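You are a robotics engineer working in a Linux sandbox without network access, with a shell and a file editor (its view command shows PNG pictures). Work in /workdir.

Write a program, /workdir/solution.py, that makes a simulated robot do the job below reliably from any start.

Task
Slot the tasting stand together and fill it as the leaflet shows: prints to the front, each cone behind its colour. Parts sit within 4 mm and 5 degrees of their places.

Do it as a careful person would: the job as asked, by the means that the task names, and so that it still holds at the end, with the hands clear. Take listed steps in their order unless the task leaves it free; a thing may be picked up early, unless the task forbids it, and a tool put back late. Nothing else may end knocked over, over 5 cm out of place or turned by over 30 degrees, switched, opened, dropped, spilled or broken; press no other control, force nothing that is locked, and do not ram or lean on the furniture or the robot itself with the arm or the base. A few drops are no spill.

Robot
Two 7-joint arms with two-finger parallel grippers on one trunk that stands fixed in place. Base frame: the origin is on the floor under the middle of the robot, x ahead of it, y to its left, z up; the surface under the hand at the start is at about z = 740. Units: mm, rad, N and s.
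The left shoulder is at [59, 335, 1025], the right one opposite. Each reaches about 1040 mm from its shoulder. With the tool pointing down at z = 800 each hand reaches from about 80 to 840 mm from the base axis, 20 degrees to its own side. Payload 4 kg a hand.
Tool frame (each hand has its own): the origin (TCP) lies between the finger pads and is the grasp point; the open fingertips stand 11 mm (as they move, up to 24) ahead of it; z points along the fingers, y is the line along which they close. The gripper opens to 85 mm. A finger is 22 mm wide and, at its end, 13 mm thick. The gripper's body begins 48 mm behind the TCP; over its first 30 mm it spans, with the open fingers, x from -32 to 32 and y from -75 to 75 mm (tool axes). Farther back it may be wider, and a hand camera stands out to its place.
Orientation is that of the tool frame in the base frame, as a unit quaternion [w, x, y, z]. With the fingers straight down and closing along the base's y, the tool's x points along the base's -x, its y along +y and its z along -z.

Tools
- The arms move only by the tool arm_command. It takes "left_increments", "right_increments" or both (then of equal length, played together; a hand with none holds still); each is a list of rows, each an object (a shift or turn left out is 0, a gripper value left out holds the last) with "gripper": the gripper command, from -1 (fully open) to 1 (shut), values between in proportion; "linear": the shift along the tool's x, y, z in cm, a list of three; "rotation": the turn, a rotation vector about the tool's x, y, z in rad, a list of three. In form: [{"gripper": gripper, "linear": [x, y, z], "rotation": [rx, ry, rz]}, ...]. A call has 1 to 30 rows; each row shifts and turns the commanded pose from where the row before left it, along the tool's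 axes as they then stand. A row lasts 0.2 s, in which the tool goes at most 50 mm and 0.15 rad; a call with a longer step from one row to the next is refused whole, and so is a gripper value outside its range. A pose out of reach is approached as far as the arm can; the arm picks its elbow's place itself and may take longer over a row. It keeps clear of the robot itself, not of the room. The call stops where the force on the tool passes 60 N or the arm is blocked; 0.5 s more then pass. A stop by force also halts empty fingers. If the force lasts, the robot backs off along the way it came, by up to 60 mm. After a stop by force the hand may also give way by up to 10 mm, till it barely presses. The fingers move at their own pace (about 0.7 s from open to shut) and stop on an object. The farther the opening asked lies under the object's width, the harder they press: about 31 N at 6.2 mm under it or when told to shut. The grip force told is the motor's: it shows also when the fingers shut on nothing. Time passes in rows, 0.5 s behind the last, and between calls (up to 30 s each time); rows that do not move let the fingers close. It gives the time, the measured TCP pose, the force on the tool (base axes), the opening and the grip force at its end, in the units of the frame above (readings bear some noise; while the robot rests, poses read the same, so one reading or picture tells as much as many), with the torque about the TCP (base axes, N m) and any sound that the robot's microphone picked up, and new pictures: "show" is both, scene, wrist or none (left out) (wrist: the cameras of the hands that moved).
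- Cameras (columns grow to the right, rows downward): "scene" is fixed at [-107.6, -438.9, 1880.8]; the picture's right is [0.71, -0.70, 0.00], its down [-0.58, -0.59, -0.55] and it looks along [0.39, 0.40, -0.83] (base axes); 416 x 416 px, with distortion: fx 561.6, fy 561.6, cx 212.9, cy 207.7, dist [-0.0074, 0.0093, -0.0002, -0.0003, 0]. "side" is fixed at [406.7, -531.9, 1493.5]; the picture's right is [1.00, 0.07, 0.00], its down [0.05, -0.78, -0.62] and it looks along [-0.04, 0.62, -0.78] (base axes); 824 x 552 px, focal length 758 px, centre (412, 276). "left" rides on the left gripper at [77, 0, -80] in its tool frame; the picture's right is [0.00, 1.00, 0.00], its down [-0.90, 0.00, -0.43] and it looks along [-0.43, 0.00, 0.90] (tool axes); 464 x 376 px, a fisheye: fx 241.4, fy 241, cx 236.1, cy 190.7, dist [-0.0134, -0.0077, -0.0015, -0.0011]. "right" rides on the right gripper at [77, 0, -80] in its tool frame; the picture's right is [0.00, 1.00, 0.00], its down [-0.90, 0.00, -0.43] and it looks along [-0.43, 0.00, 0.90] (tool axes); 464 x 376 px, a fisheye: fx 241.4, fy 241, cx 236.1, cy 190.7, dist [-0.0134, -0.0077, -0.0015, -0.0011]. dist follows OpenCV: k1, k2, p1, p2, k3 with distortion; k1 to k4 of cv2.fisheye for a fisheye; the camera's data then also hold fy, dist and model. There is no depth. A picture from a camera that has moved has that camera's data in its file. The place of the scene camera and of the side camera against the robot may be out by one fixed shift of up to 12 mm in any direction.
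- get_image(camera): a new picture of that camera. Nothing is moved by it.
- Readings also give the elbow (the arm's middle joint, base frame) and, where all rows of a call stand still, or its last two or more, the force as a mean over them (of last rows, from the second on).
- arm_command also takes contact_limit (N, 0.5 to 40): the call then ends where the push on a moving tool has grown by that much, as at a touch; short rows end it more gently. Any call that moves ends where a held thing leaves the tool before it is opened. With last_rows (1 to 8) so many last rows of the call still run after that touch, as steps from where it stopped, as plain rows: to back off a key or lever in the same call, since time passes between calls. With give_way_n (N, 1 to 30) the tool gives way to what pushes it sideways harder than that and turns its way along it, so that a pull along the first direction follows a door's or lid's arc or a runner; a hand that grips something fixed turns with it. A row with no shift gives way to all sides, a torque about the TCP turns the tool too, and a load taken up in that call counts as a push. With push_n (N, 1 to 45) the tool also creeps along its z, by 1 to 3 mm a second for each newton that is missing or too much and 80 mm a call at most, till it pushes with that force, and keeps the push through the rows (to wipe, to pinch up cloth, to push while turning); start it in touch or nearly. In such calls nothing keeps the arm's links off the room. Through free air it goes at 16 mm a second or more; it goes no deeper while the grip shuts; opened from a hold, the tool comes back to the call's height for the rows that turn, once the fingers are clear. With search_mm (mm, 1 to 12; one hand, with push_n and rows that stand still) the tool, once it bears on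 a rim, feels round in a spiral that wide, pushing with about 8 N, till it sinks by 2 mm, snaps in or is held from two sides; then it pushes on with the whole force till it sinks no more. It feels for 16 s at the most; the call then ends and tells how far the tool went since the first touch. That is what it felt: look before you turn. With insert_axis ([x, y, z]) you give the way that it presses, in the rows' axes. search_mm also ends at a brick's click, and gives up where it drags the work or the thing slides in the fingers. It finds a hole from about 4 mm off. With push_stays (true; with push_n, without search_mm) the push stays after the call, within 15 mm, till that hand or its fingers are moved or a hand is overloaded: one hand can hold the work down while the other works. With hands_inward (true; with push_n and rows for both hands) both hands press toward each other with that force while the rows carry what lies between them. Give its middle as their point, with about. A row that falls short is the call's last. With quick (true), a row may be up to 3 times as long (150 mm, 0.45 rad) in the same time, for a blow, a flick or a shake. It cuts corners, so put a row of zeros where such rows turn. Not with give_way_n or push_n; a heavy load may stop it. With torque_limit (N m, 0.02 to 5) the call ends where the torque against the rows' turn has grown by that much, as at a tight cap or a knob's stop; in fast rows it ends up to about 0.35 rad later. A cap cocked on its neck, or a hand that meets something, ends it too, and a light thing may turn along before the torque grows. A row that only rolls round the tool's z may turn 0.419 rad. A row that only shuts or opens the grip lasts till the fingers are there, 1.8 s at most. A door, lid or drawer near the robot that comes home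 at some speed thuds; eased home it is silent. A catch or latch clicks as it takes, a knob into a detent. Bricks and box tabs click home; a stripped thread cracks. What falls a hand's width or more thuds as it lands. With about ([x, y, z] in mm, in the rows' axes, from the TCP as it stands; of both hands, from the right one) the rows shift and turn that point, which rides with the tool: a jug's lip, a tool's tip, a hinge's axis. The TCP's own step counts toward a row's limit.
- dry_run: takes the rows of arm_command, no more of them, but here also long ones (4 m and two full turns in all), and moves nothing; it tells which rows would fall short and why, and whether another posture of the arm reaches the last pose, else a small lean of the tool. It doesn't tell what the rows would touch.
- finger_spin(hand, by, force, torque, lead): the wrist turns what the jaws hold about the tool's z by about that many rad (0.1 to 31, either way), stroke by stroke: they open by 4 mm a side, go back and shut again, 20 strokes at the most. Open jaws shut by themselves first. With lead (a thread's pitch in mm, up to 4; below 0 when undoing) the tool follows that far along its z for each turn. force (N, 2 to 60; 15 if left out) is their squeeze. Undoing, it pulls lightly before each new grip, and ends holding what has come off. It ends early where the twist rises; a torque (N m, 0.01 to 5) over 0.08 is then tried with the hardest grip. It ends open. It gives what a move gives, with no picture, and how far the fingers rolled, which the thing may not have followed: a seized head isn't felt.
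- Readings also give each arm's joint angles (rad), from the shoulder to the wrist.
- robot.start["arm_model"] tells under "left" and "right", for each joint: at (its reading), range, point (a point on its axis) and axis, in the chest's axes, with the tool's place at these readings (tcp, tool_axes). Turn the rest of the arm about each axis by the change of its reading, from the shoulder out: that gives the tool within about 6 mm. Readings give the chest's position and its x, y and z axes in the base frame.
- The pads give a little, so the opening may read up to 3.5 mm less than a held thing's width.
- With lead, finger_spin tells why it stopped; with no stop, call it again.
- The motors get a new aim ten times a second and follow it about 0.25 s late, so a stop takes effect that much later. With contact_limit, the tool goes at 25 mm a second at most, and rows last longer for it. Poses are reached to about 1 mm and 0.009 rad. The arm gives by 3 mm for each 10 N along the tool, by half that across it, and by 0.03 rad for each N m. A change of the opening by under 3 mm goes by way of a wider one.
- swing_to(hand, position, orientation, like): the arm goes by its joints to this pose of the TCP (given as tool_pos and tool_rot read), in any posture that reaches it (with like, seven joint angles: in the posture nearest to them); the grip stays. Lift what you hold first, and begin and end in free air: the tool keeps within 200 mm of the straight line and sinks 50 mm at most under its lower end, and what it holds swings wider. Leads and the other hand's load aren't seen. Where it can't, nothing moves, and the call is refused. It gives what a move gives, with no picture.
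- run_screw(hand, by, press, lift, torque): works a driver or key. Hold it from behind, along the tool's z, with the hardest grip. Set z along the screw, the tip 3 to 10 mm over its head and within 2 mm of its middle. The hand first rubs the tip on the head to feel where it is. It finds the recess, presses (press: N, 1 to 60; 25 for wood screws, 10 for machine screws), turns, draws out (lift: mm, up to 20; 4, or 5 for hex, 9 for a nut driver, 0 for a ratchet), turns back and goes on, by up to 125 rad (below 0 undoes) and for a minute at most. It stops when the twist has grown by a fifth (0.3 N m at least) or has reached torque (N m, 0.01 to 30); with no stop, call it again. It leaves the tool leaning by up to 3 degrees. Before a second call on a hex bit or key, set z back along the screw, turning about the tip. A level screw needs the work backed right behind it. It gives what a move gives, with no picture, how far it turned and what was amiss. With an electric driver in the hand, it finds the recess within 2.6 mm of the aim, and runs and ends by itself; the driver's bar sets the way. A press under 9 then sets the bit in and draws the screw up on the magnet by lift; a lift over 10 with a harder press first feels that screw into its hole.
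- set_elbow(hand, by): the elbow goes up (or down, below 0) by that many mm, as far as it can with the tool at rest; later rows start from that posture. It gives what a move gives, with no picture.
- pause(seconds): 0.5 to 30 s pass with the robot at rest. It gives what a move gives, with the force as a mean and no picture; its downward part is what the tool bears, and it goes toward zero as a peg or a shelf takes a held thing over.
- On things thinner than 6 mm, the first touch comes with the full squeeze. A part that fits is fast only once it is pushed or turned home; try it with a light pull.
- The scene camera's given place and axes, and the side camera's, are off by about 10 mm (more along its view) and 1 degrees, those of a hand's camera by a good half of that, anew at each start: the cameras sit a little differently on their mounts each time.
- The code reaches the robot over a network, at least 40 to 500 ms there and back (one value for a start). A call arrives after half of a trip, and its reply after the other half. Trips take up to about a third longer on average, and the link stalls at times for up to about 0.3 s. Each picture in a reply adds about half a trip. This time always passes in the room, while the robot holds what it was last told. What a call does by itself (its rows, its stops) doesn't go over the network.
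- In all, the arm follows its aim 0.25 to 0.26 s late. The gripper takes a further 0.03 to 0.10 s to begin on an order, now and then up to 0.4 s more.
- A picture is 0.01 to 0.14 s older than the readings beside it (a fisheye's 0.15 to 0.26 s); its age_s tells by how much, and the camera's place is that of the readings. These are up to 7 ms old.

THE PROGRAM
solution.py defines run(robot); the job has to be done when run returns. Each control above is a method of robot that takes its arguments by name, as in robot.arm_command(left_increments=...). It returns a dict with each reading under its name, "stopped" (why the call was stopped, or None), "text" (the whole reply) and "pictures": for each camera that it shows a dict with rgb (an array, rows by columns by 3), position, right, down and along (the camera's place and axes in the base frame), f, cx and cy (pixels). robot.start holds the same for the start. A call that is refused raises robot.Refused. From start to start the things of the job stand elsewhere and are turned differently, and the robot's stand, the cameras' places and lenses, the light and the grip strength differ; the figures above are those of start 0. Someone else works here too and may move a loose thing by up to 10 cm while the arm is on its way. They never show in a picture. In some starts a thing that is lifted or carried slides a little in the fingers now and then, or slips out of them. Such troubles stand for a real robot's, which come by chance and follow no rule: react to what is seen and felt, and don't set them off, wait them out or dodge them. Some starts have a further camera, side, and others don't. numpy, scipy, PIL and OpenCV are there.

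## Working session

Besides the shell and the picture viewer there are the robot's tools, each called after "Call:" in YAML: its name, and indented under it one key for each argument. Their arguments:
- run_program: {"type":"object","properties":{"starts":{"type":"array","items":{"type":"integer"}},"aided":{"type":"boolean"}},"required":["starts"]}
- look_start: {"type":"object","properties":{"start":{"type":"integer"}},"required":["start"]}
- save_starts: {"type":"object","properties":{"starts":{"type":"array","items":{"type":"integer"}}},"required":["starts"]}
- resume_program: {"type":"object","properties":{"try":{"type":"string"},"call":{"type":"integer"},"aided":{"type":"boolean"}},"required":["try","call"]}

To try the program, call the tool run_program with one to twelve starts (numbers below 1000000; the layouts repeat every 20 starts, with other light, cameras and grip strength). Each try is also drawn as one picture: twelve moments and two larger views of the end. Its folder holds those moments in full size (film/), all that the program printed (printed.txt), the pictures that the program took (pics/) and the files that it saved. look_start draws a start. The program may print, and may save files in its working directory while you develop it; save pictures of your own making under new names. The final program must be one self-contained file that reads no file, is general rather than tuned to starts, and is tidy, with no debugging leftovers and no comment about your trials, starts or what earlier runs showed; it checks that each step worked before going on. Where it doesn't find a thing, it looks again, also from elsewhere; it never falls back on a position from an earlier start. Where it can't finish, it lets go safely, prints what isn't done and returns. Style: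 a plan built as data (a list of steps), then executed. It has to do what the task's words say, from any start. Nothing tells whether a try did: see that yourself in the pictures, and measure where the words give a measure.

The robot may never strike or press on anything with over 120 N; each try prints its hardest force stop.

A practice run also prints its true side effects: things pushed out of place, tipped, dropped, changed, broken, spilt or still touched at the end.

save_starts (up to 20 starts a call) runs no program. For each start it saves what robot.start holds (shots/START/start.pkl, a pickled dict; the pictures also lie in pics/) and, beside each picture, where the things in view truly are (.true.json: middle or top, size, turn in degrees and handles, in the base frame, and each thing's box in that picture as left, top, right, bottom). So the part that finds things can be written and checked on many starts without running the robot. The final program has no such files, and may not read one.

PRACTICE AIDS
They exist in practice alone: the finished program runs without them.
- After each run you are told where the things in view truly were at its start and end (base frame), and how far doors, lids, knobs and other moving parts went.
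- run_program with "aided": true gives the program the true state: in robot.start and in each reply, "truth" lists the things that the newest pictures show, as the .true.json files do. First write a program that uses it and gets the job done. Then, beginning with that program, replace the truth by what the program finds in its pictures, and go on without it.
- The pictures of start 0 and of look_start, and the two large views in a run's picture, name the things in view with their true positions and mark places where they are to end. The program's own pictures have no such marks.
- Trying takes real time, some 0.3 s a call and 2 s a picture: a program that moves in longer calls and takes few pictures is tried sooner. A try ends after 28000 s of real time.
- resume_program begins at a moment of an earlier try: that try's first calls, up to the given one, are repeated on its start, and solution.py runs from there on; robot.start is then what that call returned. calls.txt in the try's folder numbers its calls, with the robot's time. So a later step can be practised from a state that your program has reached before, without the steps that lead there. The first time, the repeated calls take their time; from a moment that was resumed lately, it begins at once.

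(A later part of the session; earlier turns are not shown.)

View /workdir/v.png

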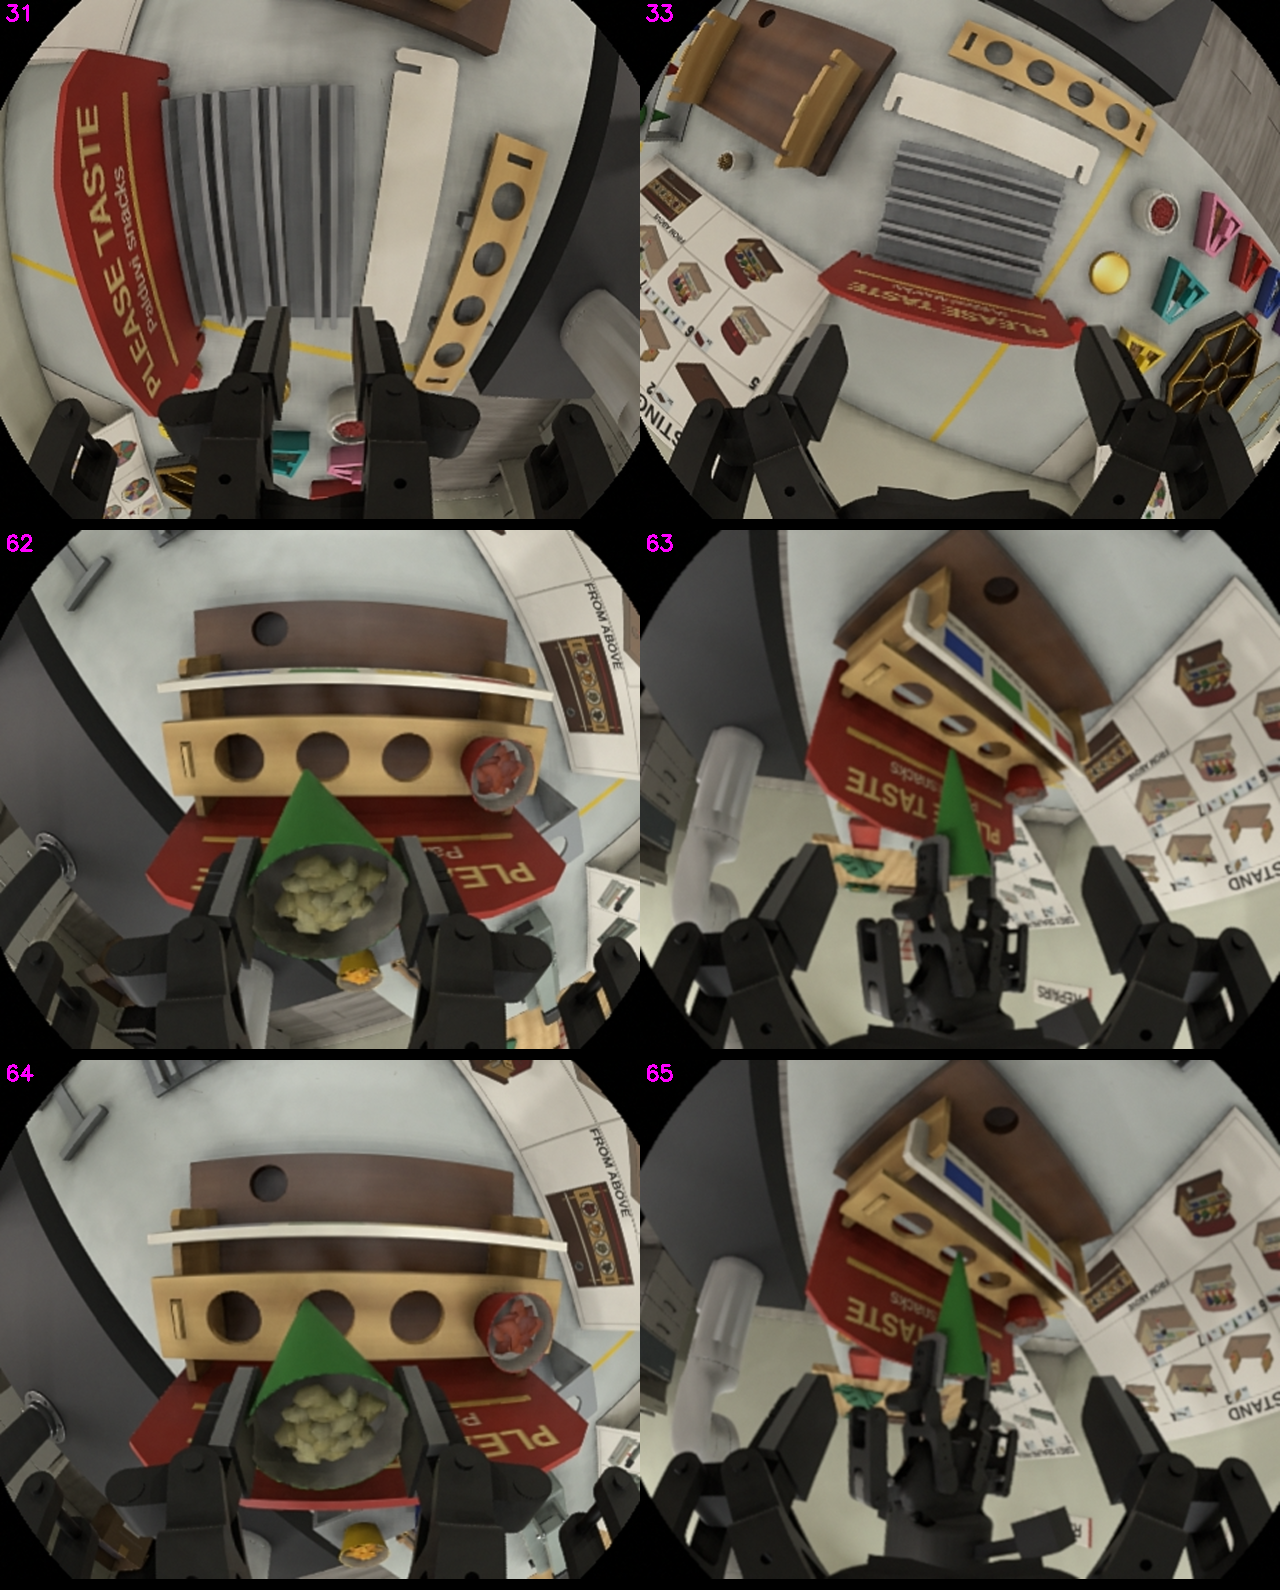

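```bash
cd /workdir/dev; ls; wc -l p[0-9]_*.py; cat p1_math.py p2_shapes.py
```

```text
__pycache__
build.py
cal.py
cal0.pkl
cal2.py
cal3.py
cmp.py
col_test.py
ed.py
edge_test.py
ex.sh
fake.py
fk.sh
geo.py
geo2.py
geo3.py
geo4.py
kin_test.py
leaf.py
lg.sh
lib.py
mounts.py
ov.py
p1_math.py
p2_shapes.py
p3_vision.py
p4_arm.py
p5_survey.py
p6_job.py
p7_hands.py
plan_test.py
pot_test.py
pot_test2.py
prof.py
rect.py
resid.py
sheet.py
sol.py
stuck.py
sv_test.py
tail_dev.py
why.py
world.py
   74 p1_math.py
  295 p2_shapes.py
  265 p3_vision.py
  389 p4_arm.py
  290 p5_survey.py
  162 p6_job.py
  297 p7_hands.py
 1772 total
import math
import time
from dataclasses import dataclass
from functools import cached_property
from itertools import islice, permutations

import cv2
import numpy as np
from scipy import ndimage
from scipy.spatial.transform import Rotation

# ---------------------------------------------------------------- frames (4 x 4, mm)


def frame(position=(0, 0, 0), rotation=None):
    result = np.eye(4)
    result[:3, 3] = position
    if rotation is not None:
        result[:3, :3] = rotation
    return result


def shift(x=0.0, y=0.0, z=0.0):
    return frame((x, y, z))


def rotation_matrix(vector):
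    return cv2.Rodrigues(np.asarray(vector, float))[0]


def rotation_vector(matrix):
    return Rotation.from_matrix(matrix[:3, :3]).as_rotvec()


def turn(x=0.0, y=0.0, z=0.0):
    """A turn by a rotation vector given in degrees."""
    return frame(rotation=rotation_matrix(np.radians([x, y, z])))


def inverse(pose):
    return frame(-pose[:3, :3].T @ pose[:3, 3], pose[:3, :3].T)


def carry(pose, points):
    return np.asarray(points, float) @ pose[:3, :3].T + pose[:3, 3]


def from_twist(twist):
    return frame(twist[:3], rotation_matrix(twist[3:]))


def to_twist(pose):
    return np.concatenate([pose[:3, 3], rotation_vector(pose)])


def heading(pose):
    return math.degrees(math.atan2(pose[1, 0], pose[0, 0]))


def wrap(degrees):
    return (degrees + 180.0) % 360.0 - 180.0


def gap(first, second):
    """Distance (mm) and angle (degrees) between two poses."""
    twist = to_twist(inverse(first) @ second)
    return float(np.linalg.norm(twist[:3])), math.degrees(np.linalg.norm(twist[3:]))


def unit(vectors):
    vectors = np.asarray(vectors, float)
    return vectors / (np.linalg.norm(vectors, axis=-1, keepdims=True) + 1e-12)


# ---------------------------------------------------------------- the parts (mm)
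# A part's x runs to the right, its y to the back and its z up; its origin is under its middle.

TABLE = 740.0
THICK = 6.0
PLINTH_TOP = 24.0
SLOT_X, SLOT_Y = 115.0, 18.5
POCKET = (70.0, -65.7)
POCKET_DEPTH = 16.0
TAB, SHOULDER, NOTCH, NOTCH_Y = 15.0, 90.0, 20.0, 50.0
HOLES = (-79.5, -26.5, 26.5, 79.5)
CONE_HEIGHT, CONE_RADIUS, CONE_SUNK = 100.0, 23.0, 69.5
POT_HEIGHT, POT_RADIUS = 46.0, 14.0
CONE_COLOURS = ("red", "yellow", "green", "blue")

# Hue, half width of the hue, saturation range and brightness range, taking the table as white.
PAINTS = {
    "brown": (18, 9, (0.24, 0.58), (0.25, 0.80)),
    "wood": (35, 6, (0.27, 0.68), (0.35, 2.0)),
    "red": (2, 10, (0.52, 1.0), (0.22, 2.0)),
    "yellow": (47, 7, (0.62, 1.0), (0.25, 2.0)),
    "green": (118, 25, (0.35, 1.0), (0.14, 2.0)),
    "blue": (226, 18, (0.42, 1.0), (0.14, 2.0)),
    "gold": (32, 18, (0.2, 0.72), (0.4, 2.0)),
    "white": (0, 360, (-1.0, 0.22), (0.72, 2.0)),
    "ink": (0, 360, (-1.0, 2.0), (-1.0, 0.55)),
    "picks": (34, 14, (0.25, 0.85), (0.08, 0.85)),
}


class Boxes:
    """A set of oriented boxes."""

    def __init__(self, centres, halves, axes):
        self.centres, self.halves, self.axes = centres, halves, axes

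    @staticmethod
    def of(spans):
        """From rows of x0, x1, y0, y1, z0, z1."""
        spans = np.asarray(spans, float).reshape(-1, 3, 2)
        return Boxes(spans.mean(2), np.abs(np.diff(spans, axis=2))[..., 0] / 2,
                     np.tile(np.eye(3), (len(spans), 1, 1)))

    @staticmethod
    def around(start, end, radius):
        """A square bar from start to end."""
        along = unit(end - start)
        across = unit(np.cross(along, (0, 0, 1) if abs(along[2]) < 0.9 else (1, 0, 0)))
        half = (radius, radius, np.linalg.norm(end - start) / 2 + 0.7 * radius)
        return Boxes(((start + end) / 2)[None], np.array([half]),
                     np.array([[across, np.cross(along, across), along]]))

    @staticmethod
    def join(groups):
        groups = [Boxes.of([])] + list(groups)
        return Boxes(*(np.concatenate([getattr(group, name) for group in groups])
                       for name in ("centres", "halves", "axes")))

    def __getitem__(self, which):
        return Boxes(self.centres[which], self.halves[which], self.axes[which])

    def at(self, pose):
        return Boxes(carry(pose, self.centres), self.halves, self.axes @ pose[:3, :3].T)

    @cached_property
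    def extents(self):
        return (np.abs(self.axes) * self.halves[:, :, None]).sum(1)

    def clearance(self, other, enough=30.0):
        """The distance to the other boxes (a lower bound, up to enough); below 0 where they overlap."""
        offsets = other.centres[None] - self.centres[:, None]
        a, b = np.nonzero((np.abs(offsets) - self.extents[:, None] - other.extents[None]).max(2) < enough)
        if not len(a):
            return enough
        mine, theirs = self.axes[a], other.axes[b]
        normals = np.concatenate([mine, theirs, unit(np.cross(mine[:, :, None], theirs[:, None]).reshape(-1, 9, 3))], 1)
        apart = (np.abs(normals @ offsets[a, b][:, :, None])
                 - np.abs(normals @ mine.transpose(0, 2, 1)) @ self.halves[a][:, :, None]
                 - np.abs(normals @ theirs.transpose(0, 2, 1)) @ other.halves[b][:, :, None])[..., 0]
        apart[(normals ** 2).sum(2) < 0.9] = -np.inf
        return min(float(apart.max(1).min()), enough)

    def hide(self, eye, points, grow=0.0):
        """For each point, whether a box stands between it and the eye."""
        starts = np.einsum("bij,bj->bi", self.axes, eye - self.centres)[:, None]
        rays = (points - eye)[None] @ self.axes.transpose(0, 2, 1)
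        rays[np.abs(rays) < 1e-9] = 1e-9
        halves = (self.halves + grow)[:, None]
        low, high = (-halves - starts) / rays, (halves - starts) / rays
        enter, leave = np.minimum(low, high).max(2), np.maximum(low, high).min(2)
        return ((enter < leave) & (enter > 0) & (enter < 1)).any(0)


def rectangle(x0, x1, y0, y1):
    return [(x0, y0), (x1, y0), (x1, y1), (x0, y1)]


def circle(x, y, radius, count=20):
    angles = np.arange(count) * 2 * np.pi / count
    radius *= 1 + (np.pi / count) ** 2 / 2
    return list(zip(x + radius * np.cos(angles), y + radius * np.sin(angles)))


def mirrored(right_half):
    return right_half + [(-x, y) for x, y in reversed(right_half)]


def grid(xs, ys, zs):
    return np.stack(np.meshgrid(xs, ys, zs, indexing="ij"), -1).reshape(-1, 3).astype(float)


class Board:
    """A flat part: its outline, holes and prints, extruded along y (upright) or along z."""

    def __init__(self, paint, outline, depth, upright, spans, holes=(), pits=(), spacing=6.0):
        self.boxes = Boxes.of(spans)
        self.paint, self.spacing, self.upright = paint, spacing, upright
        self.normal = np.array([0.0, -1, 0] if upright else [0.0, 0, 1])
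        self.levels = (-depth / 2, depth / 2) if upright else (0.0, depth)
        self.rows, self.paints = [], []
        for loop in [outline] + [hole[::-1] for hole in holes]:
            self._add_loop(loop)
        for pit in pits:
            self.add_print(pit[::-1], paint)

    def _lift(self, point, level=0.0):
        flat = (point[0], 0, point[1]) if self.upright else (point[0], point[1], 0)
        return np.array(flat, float) + level * self.normal

    def _walk(self, loop):
        """Points along a loop, with the way along it and the way out of it."""
        loop = np.array(loop, float)
        for start, end in zip(loop, np.roll(loop, -1, 0)):
            length = np.linalg.norm(end - start)
            along = (end - start) / length
            count = max(2 if length > 5.5 else 1, int(length / self.spacing))
            for share in (np.arange(count) + 0.5) / count:
                yield start + share * (end - start), self._lift(along), self._lift((along[1], -along[0]))

    def _add(self, point, tangent, first, second, paint):
        """An edge point that shows where just one of the two facets that meet in it does."""
        self.rows.append(np.concatenate([point, tangent, first, second]))
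        self.paints.append(paint)

    def _add_loop(self, loop):
        for point, along, out in self._walk(loop):
            for level, side in zip(self.levels, (-1, 1)):
                self._add(self._lift(point, level), along, side * self.normal, out, self.paint)
        loop = np.array(loop, float)
        for before, corner, after in zip(np.roll(loop, 1, 0), loop, np.roll(loop, -1, 0)):
            into, onward = unit(corner - before), unit(after - corner)
            if into[0] * onward[1] - into[1] * onward[0] > 0.5:
                for level in np.linspace(*self.levels, 7)[2:5]:
                    self._add(self._lift(corner, level), self.normal, self._lift((into[1], -into[0])),
                              self._lift((onward[1], -onward[0])), self.paint)

    def add_print(self, loop, paint):
        """An edge of paint on the front (or top) face."""
        for point, along, out in self._walk(loop):
            self._add(self._lift(point, self.levels[1]), along, self.normal, 1e-6 * out, paint)

    def edges(self, eye):
        """The edge points that face the eye: place, tangent, the way into their paint, the paint."""
        points, tangents, first, second = np.split(np.array(self.rows), 4, axis=1)
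        sight = unit(eye - points)
        facing_first, facing_second = (sight * first).sum(1), (sight * second).sum(1)
        printed = np.linalg.norm(second, axis=1) < 0.5
        shown = np.where(printed, facing_first > 0.2, (facing_first > 0) != (facing_second > 0))
        inward = np.where(printed[:, None], -unit(second), -(first + second))
        return points[shown], tangents[shown], inward[shown], np.array(self.paints)[shown]


def round_spans(radius, bottom, top):
    """Boxes that together come close to a cylinder."""
    square = Boxes.of([(-radius, radius, -0.27 * radius, 0.27 * radius, bottom, top)])
    return Boxes.join(square.at(turn(z=angle)) for angle in range(0, 180, 30))


def ring(radius, height, angles):
    """Points, tangents and outward directions of a level circle."""
    out = np.stack([np.cos(angles), np.sin(angles), 0 * angles], 1)
    return radius * out + (0, 0, height), np.cross((0, 0, 1), out), out


def flanks(eye, radius, slope, heights):
    """The two outline flanks of an upright round body whose radius grows by slope from radius at z = 0."""
    reach = (radius + slope * eye[2]) / max(np.hypot(eye[0], eye[1]), 1e-6)
    if reach > 0.95:
        return []
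    angles = math.atan2(eye[1], eye[0]) + np.array([-1, 1]) * math.acos(reach)
    rings = [ring(radius + slope * height, height, angles) for height in heights]
    return [(points, unit(slope * out + (0, 0, 1)), -out) for points, _, out in rings]


class Cone:
    SLOPE = 0.215

    def __init__(self, paint):
        self.paint = paint
        self.boxes = Boxes.join([round_spans(CONE_RADIUS, 85, CONE_HEIGHT), round_spans(19.5, 68, 85),
                                 Boxes.of([(-14, 14, -14, 14, 35, 68), (-7, 7, -7, 7, 0, 35)])])

    def edges(self, eye):
        tip = CONE_RADIUS - self.SLOPE * CONE_HEIGHT
        pieces = flanks(eye, tip, self.SLOPE, list(range(6, 62, 5)) + list(range(74, 100, 3)))
        points, tangents, out = ring(CONE_RADIUS, CONE_HEIGHT, np.radians(np.arange(0, 360, 10)))
        outer = (unit(eye - points) * (out - (0, 0, self.SLOPE))).sum(1) > 0.12
        pieces.append((points[outer], tangents[outer], -(self.SLOPE * out + (0, 0, 1))[outer]))
        paints = [self.paint] * sum(len(piece[0]) for piece in pieces)
        pieces.append((points[~outer], tangents[~outer], -out[~outer]))
        paints += [""] * int((~outer).sum())
        return (*(np.concatenate(column) for column in zip(*pieces)), np.array(paints))


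class Pot:
    paint = "white"
    boxes = Boxes.join([round_spans(POT_RADIUS, 0, POT_HEIGHT), Boxes.of([(-9, 9, -9, 9, POT_HEIGHT, 58)])])

    def edges(self, eye):
        around = math.atan2(eye[1], eye[0]) + np.radians(np.arange(-105, 106, 7))
        foot, foot_tangents, _ = ring(POT_RADIUS, 0.0, around[5:-5:2])
        pieces = [ring(11.8, POT_HEIGHT, around), (foot, foot_tangents, np.tile([0.0, 0, 1], (len(foot), 1)))]
        paints = ["white"] * (len(around) + len(foot))
        pieces += flanks(eye, POT_RADIUS, 0.0, range(8, 47, 3))
        columns = [np.concatenate(column) for column in zip(*pieces)]
        return (*columns, np.array(paints + [""] * (len(columns[0]) - len(paints))))


def notched_foot(x):
    """The right half of the lower edge of a board that hangs in the side boards' notches."""
    return [(x - 6.3, 0), (x - 3.3, 3), (x - 3.3, NOTCH), (x + 3.3, NOTCH), (x + 3.3, 3), (x + 6.3, 0),
            (128, 0), (131, 3)]


def both_sides(spans):
    return list(spans) + [(-x1, -x0, *rest) for x0, x1, *rest in spans]


def make_rail(colours):
    rail = Board("white", mirrored(notched_foot(SLOT_X) + [(131, 47), (128, 50)]), THICK, True,
                 [(-111.7, 111.7, -3, 3, 0, 50)]
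                 + both_sides([(111.7, 118.3, -3, 3, NOTCH, 50), (118.3, 131, -3, 3, 0, 50)]))
    for x, colour in zip(HOLES, colours):
        rail.add_print(rectangle(x - 21.2, x + 21.2, 21, 44), colour)
    return rail


PLINTH = Board("brown", rectangle(-135, 135, -88.5, 88.5), PLINTH_TOP, False,
               [(-135, 135, -88.5, 88.5, 0, PLINTH_TOP)], spacing=7.0,
               pits=[circle(*POCKET, 14.7)]
               + [rectangle(x - 3.3, x + 3.3, SLOT_Y - 40.5, SLOT_Y + 40.5) for x in (-SLOT_X, SLOT_X)])
SIDE = Board("wood", mirrored([(40, 2), (40, 16), (66, 16), (66, 87.5), (63, 90.5), (56.3, 90.5), (53.3, 87.5),
                               (53.3, 70.5), (46.7, 70.5), (46.7, 87.5), (43.7, 90.5), (12, 90.5), (12, 96),
                               (9, 99)]), THICK, True,
             [(-40, 40, -3, 3, 0, TAB), (-66, 66, -3, 3, TAB, 70), (-46.7, 46.7, -3, 3, 70, SHOULDER),
              (-12, 12, -3, 3, SHOULDER, 99)] + both_sides([(53.3, 66, -3, 3, 70, SHOULDER)]), spacing=4.0)
SIGN = Board("red", mirrored(notched_foot(SLOT_X) + [(131, 105), (110, 121.5), (55, 133.5)]), THICK, True,
             [(-111.7, 111.7, -3, 3, 0, 122), (-90, 90, -3, 3, 122, 134)]
             + both_sides([(111.7, 118.3, -3, 3, NOTCH, 118), (118.3, 131, -3, 3, 0, 110)]))
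SHELF = Board("wood", rectangle(-131, 131, -26, 26), THICK, False,
              [(-131, 131, y0, y1, 0, THICK) for y0, y1 in ((-26, -16.5), (16.5, 26))]
              + [(x - 10, x + 10, -16.5, 16.5, 0, THICK) for x in (-53, 0, 53)]
              + both_sides([(96, 111.3, -16.5, 16.5, 0, THICK), (118.7, 131, -16.5, 16.5, 0, THICK)]),
              holes=[circle(x, 0, 16.5) for x in HOLES]
              + [rectangle(x - 3.7, x + 3.7, -12.5, 12.5) for x in (-SLOT_X, SLOT_X)])


class Fixture:
    """A thing that is only kept clear of."""

    def __init__(self, boxes):
        self.boxes = boxes


RACK = Fixture(Boxes.of([(-100, 100, -85, 85, 0, 6)]
                        + [(-100, 100, y + d, y + d + 7, 6, 24) for y in (-63, -21, 21, 63) for d in (-11, 4)]))
SHELF_REST = Fixture(Boxes.of(both_sides([(46, 59, -34, 34, 0, 14)])))
CARRIER = Fixture(Boxes.of([(-150, 150, -40, 40, 79, 85), (-150, 150, -40, 40, 0, 4)]
                           + both_sides([(144, 150, -40, 40, 0, 85)])))
UNSEEN = Fixture(Boxes.of([(150, 900, -700, 700, TABLE, TABLE + 142)]))
LEAFLET_LEAN = 36.0
LEAFLET = Fixture(Boxes.of([(-215, 215, -12, 120, 0, 330)]).at(turn(x=-LEAFLET_LEAN)))


class Thing:
    def __init__(self, name, shape, pose):
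        self.name, self.shape, self.pose = name, shape, pose

    def boxes(self):
        return self.shape.boxes.at(self.pose)

    def moved(self, motion):
        return Thing(self.name, self.shape, motion @ self.pose)
```

```bash
cd /workdir/dev; cat p3_vision.py
```

```text
# ---------------------------------------------------------------- seeing

CAMERA_LEAN = 25.5
MOUNT = shift(77, 0, -80) @ turn(y=-CAMERA_LEAN) @ turn(z=90)
MOUNT_PLAY = np.array([8, 8, 12, 0.012, 0.012, 0.012])


def freedom(x, y, z, roll, pitch, yaw):
    """How far a fit may plausibly move a thing along (mm) and about (degrees) its own axes."""
    return np.array([x, y, z, *np.radians([roll, pitch, yaw])])


class Camera:
    """A hand's camera: where it really sits on its mount, and what the table looks like to it."""

    def __init__(self):
        self.mount = MOUNT.copy()
        self.offset = np.eye(4)
        self.white = None


class View:
    """One picture of a hand's camera."""

    def __init__(self, camera, picture):
        self.camera, self.lens = camera, picture
        self.rgb = np.asarray(picture["rgb"], np.float32)
        left, _, right = np.linalg.svd(np.stack([picture[key] for key in ("right", "down", "along")], 1))
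        self.given = frame(picture["position"], left @ right)
        self.tool = self.given @ inverse(camera.mount)
        self.robot = Boxes.of([])
        self._likeness = {}

    @property
    def pose(self):
        return self.given @ self.camera.offset

    @property
    def eye(self):
        return self.pose[:3, 3]

    def pixels_of_rays(self, rays):
        x, y, z = np.moveaxis(rays, -1, 0)
        radius = np.hypot(x, y) + 1e-9
        angle = np.minimum(np.arctan2(radius, z), 1.4)
        bent = angle * np.polyval([*self.lens["dist"][::-1], 1], angle ** 2) / radius
        return np.stack([self.lens["f"] * bent * x + self.lens["cx"],
                         self.lens["fy"] * bent * y + self.lens["cy"]], -1)

    def pixels(self, points):
        return self.pixels_of_rays(carry(inverse(self.pose), points))

    def covers(self, pixels, border=5):
        height, width = self.rgb.shape[:2]
        column, row = np.moveaxis(pixels, -1, 0)
        return ((column > border) & (column < width - 1 - border) & (row > border) & (row < height - 1 - border)
                & (np.hypot(column - self.lens["cx"], row - self.lens["cy"]) < 0.97 * self.lens["f"] - border))

    def table_colour(self):
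        points = grid(np.arange(250, 600, 8), np.arange(-400, 400, 8), [TABLE])
        pixels = self.pixels(points)
        colours = sample(self.rgb, pixels[self.covers(pixels)][None])[0]
        colours = colours[colours.min(1) > 0.68 * colours.max(1)]
        return np.median(colours[colours.sum(1) >= np.percentile(colours.sum(1), 35)], axis=0)

    def likeness(self, paint):
        """For each pixel, from 0 to 1, how much it looks like the paint."""
        if paint == "cone":
            return np.max([self.likeness(colour) for colour in CONE_COLOURS], axis=0)
        if paint not in self._likeness:
            hue, width, saturations, values = PAINTS[paint]
            balanced = (cv2.GaussianBlur(self.rgb, (0, 0), 0.6) / self.camera.white).astype(np.float32)
            h, s, v = cv2.split(cv2.cvtColor(balanced, cv2.COLOR_RGB2HSV))
            margins = [(width - np.abs(wrap(h - hue))) / 5, (s - saturations[0]) / 0.1,
                       (saturations[1] - s) / 0.1, (v - values[0]) / 0.1, (values[1] - v) / 0.1]
            self._likeness[paint] = np.clip(np.min(margins, axis=0) + 0.5, 0, 1).astype(np.float32)
        return self._likeness[paint]

    def share(self, paint, points):
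        """The mean likeness of the paint at those of the points that are in sight."""
        pixels = self.pixels(points)
        shown = self.covers(pixels) & ~self.robot.hide(self.eye, points)
        return float(sample(self.likeness(paint), pixels[shown][None]).mean()) if shown.any() else 0.0


def sample(image, pixels):
    pixels = np.ascontiguousarray(pixels, np.float32)
    return cv2.remap(image, pixels, None, cv2.INTER_LINEAR, borderMode=cv2.BORDER_REPLICATE)


def visible_edges(view, thing, others):
    """The thing's edge points that the view shows, in the thing's frame."""
    eye = carry(inverse(thing.pose), view.eye)
    points, tangents, inward, paints = thing.shape.edges(eye)
    world = carry(thing.pose, points)
    keep = view.covers(view.pixels(world))
    keep[keep] = ~view.robot.hide(view.eye, world[keep], 1.0)
    keep[keep] = ~others.hide(view.eye, world[keep], -0.4)
    if isinstance(thing.shape, Board):
        keep[keep] = ~thing.shape.boxes.hide(eye, points[keep], -1.5)
    return points[keep], tangents[keep], inward[keep], paints[keep]


def match_edges(view, thing, edges, reach):
    """Look across each edge, up to reach pixels, for the step in colour that it makes."""
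    points, tangents, inward, paints = edges
    here = view.pixels(carry(thing.pose, points))
    along = unit(view.pixels(carry(thing.pose, points + 0.5 * tangents)) - here)
    normals = np.stack([along[:, 1], -along[:, 0]], 1)
    inside = view.pixels(carry(thing.pose, points + 0.5 * inward)) - here
    normals[(normals * inside).sum(1) > 0] *= -1
    steps = np.arange(-reach - 3, reach + 3.01, 0.5)
    lines = here[:, None] + steps[None, :, None] * normals[:, None]
    profile = sum(sample(view.rgb, lines + aside * along[:, None]) for aside in (-1, 0, 1)) / 3
    contrast = 2 * np.linalg.norm(ndimage.gaussian_filter1d(profile, 1.2, axis=1, order=1), axis=2)
    fitting = np.full(contrast.shape, 0.3)
    for paint in set(paints) - {""}:
        rows = paints == paint
        like = ndimage.uniform_filter1d(sample(view.likeness(paint), lines[rows]), 3, axis=1)
        inner, outer = np.roll(like, 4, axis=1), np.roll(like, -4, axis=1)
        fitting[rows] = 0.03 + 0.2 * inner + np.maximum(inner - outer, 0)
    peak = (contrast >= np.roll(contrast, 1, 1)) & (contrast > np.roll(contrast, -1, 1)) & (np.abs(steps) <= reach)
    score = peak * (contrast > 3) * np.sqrt(contrast) * fitting * np.exp(-0.5 * (steps / (0.8 * reach)) ** 2)
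    best, rows = np.clip(score.argmax(1), 1, len(steps) - 2), np.arange(len(points))
    before, top, after = (contrast[rows, best + k] for k in (-1, 0, 1))
    offsets = steps[best] + 0.25 * np.clip((before - after) / np.minimum(before - 2 * top + after, -1e-6), -2, 2)
    trust = (score[rows, best] > 0) * np.clip(top / 15, 0, 1) * np.clip(0.2 + fitting[rows, best], 0, 1)
    return here + offsets[:, None] * normals, normals, trust


def fit(thing, views, others, play, reaches=(8, 5, 3, 2), cameras=()):
    """Move the thing, and the given cameras on their mounts, until its edges lie on those in the views.

    Returns the share of the edge points that are borne out in each view, and their number.
    """
    prior = thing.pose
    size = 6 + 6 * len(cameras)
    spread = np.concatenate([play] + [MOUNT_PLAY] * len(cameras))
    support = []
    for reach in reaches:
        matches = []
        for view in views:
            edges = visible_edges(view, thing, others)
            matches.append((edges[0], *match_edges(view, thing, edges, reach)) if len(edges[0]) else None)
        for scale in (0.5 * reach, 0.35 * reach, 0.22 * reach, 0.22 * reach):
            normal = np.diag(spread ** -2.0)
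            drift = [to_twist(inverse(prior) @ thing.pose)] + [to_twist(camera.offset) for camera in cameras]
            pull = -normal @ np.concatenate(drift)
            support = []
            for view, match in zip(views, matches):
                if match is None:
                    support.append((0.0, 0))
                    continue
                points, found, normals, trust = match
                relative = inverse(view.pose) @ thing.pose
                rays = carry(relative, points)
                here = view.pixels_of_rays(rays)
                errors = ((found - here) * normals).sum(1)
                slopes = np.stack([((view.pixels_of_rays(rays + 0.01 * axis) - here) * normals).sum(1) / 0.01
                                   for axis in np.eye(3)], 1)
                own = slopes @ relative[:3, :3]
                jacobian = np.zeros((len(points), size))
                jacobian[:, :6] = np.hstack([own, np.cross(points, own)])
                if view.camera in cameras:
                    first = 6 + 6 * cameras.index(view.camera)
                    jacobian[:, first:first + 6] = -np.hstack([slopes, np.cross(rays, slopes)])
                weights = trust / (1 + (errors / scale) ** 2) ** 2 / (2 * scale) ** 2
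                normal += jacobian.T @ (weights[:, None] * jacobian)
                pull += jacobian.T @ (weights * errors)
                support.append((float(np.mean((trust > 0.1) & (np.abs(errors) < 0.9))), len(points)))
            step = np.linalg.solve(normal, pull)
            thing.pose = thing.pose @ from_twist(step[:6])
            for index, camera in enumerate(cameras):
                camera.offset = camera.offset @ from_twist(step[6 + 6 * index:12 + 6 * index])
    return support


def evidence(support):
    """How many edge points are borne out over all views."""
    return sum(share * count for share, count in support)


def overall(support):
    """The share of edge points borne out over all views; very few points count for less."""
    return evidence(support) / max(sum(count for _, count in support), 20)


def peaks(views, marks, area, yaws, others=None, pitch=4.0):
    """The places on the table where the marks (points, paint, weight) agree best with the views: (score, pose)."""
    pad = int(max(np.hypot(*points[:, :2].T).max() for points, _, _ in marks) / pitch) + 2
    xs = np.arange(area[0] - pad * pitch, area[1] + pad * pitch, pitch)
    ys = np.arange(area[2] - pad * pitch, area[3] + pad * pitch, pitch)
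    maps = {}
    for points, paint, _ in marks:
        for height in set(np.round(points[:, 2])):
            if (paint, height) not in maps:
                maps[paint, height] = ground_map(views, paint, xs, ys, TABLE + height, others)
    scores = np.zeros((len(yaws), len(xs) - 2 * pad, len(ys) - 2 * pad), np.float32)
    for score, yaw in zip(scores, yaws):
        for points, paint, weight in marks:
            cells = np.round(carry(turn(z=yaw), points)[:, :2] / pitch).astype(int) + pad
            for (i, j), height in zip(cells, np.round(points[:, 2])):
                score += weight / len(points) * maps[paint, height][i:i + score.shape[0], j:j + score.shape[1]]
    apart = int(24 / pitch)
    while True:
        k, i, j = np.unravel_index(scores.argmax(), scores.shape)
        yield float(scores[k, i, j]), shift(xs[i + pad], ys[j + pad], TABLE) @ turn(z=yaws[k])
        scores[:, max(i - apart, 0):i + apart + 1, max(j - apart, 0):j + apart + 1] = -1


def search(*arguments):
    return next(peaks(*arguments))


def ground_map(views, paint, xs, ys, height, others):
    """The likeness of a paint over a level grid, as a mean of the views that see each cell."""
    points = grid(xs, ys, [height])
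    coarse = grid(xs[::3], ys[::3], [height])
    total, count = np.zeros((len(xs), len(ys)), np.float32), 0.3
    for view in views:
        hidden = Boxes.join([view.robot] + ([others] if others else [])).hide(view.eye, coarse)
        hidden = np.kron(hidden.reshape(len(xs[::3]), -1), np.ones((3, 3), bool))[:len(xs), :len(ys)]
        pixels = view.pixels(points).reshape(len(xs), len(ys), 2)
        shown = view.covers(pixels) & ~hidden
        total += shown * sample(view.likeness(paint), pixels)
        count = count + shown
    return (total / count).astype(np.float32)


def rim(half_x, half_y, height, step=20):
    """Points round a level rectangle."""
    xs, ys = (np.linspace(-half, half, int(2 * half / step) + 1) for half in (half_x, half_y))
    return np.vstack([grid(xs, [-half_y, half_y], [height]), grid([-half_x, half_x], ys, [height])])


def disc(radius, height, count=8):
    return ring(radius, height, np.arange(count) * 2 * np.pi / count)[0]


def on_leaflet(xs, ups):
    return carry(turn(x=-LEAFLET_LEAN), grid(xs, [0], ups))


PLINTH_MARKS = [(rim(127, 81, PLINTH_TOP, 30), "brown", 0.6), (rim(60, 40, PLINTH_TOP, 40), "brown", 0.4),
                (rim(148, 102, PLINTH_TOP / 2, 30), "brown", -0.8)]
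SHELF_MARKS = [(grid(np.arange(-125, 126, 25), [-20, 20], [20]), "wood", 0.7),
               (grid([-104, -53, 0, 53, 104], [0], [20]), "wood", 0.3),
               (grid(HOLES, [-6, 6], [20]), "wood", -0.5), (rim(140, 35, 20, 30), "wood", -0.6)]
SIGN_MARKS = [(grid(np.arange(-120, 121, 24), [0], [36, 124]), "red", 0.6),
              (grid([-124, 124], [0], [36, 60, 84, 104]), "red", 0.4),
              (grid([-142, 142], [0], [36, 60, 84, 104]), "red", -0.4),
              (grid(np.arange(-60, 61, 30), [-42, -84], [84]), "wood", 0.4)]
POT_MARKS = [(np.vstack([disc(6, 48), disc(4, 54, 4)]), "picks", 1.0), (disc(22, 44, 12), "picks", -1.2),
             (np.vstack([disc(22, 44, 12), disc(10, 0, 6)]), "white", 0.4)]
LEAFLET_MARKS = [(np.vstack([on_leaflet(np.linspace(60, 152, 6), [18, 74]), on_leaflet([-125, -105, -80], [35]),
                             on_leaflet([-115, -95, -75], [68])]), "ink", 1.0),
                 (np.vstack([on_leaflet([-170, -45, -15, 15, 42, 172], [18, 35, 68]),
                             on_leaflet([70, 100, 130], [2])]), "ink", -1.2)]


def cone_marks(colour):
    """A cone in the carrier shows its colour on its flank from some side, and nothing of it further out."""
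    return [(disc(10, 93), colour, 1.0), (disc(2, 36, 4), colour, 0.4), (disc(36, 104, 12), colour, -1.0)]
```

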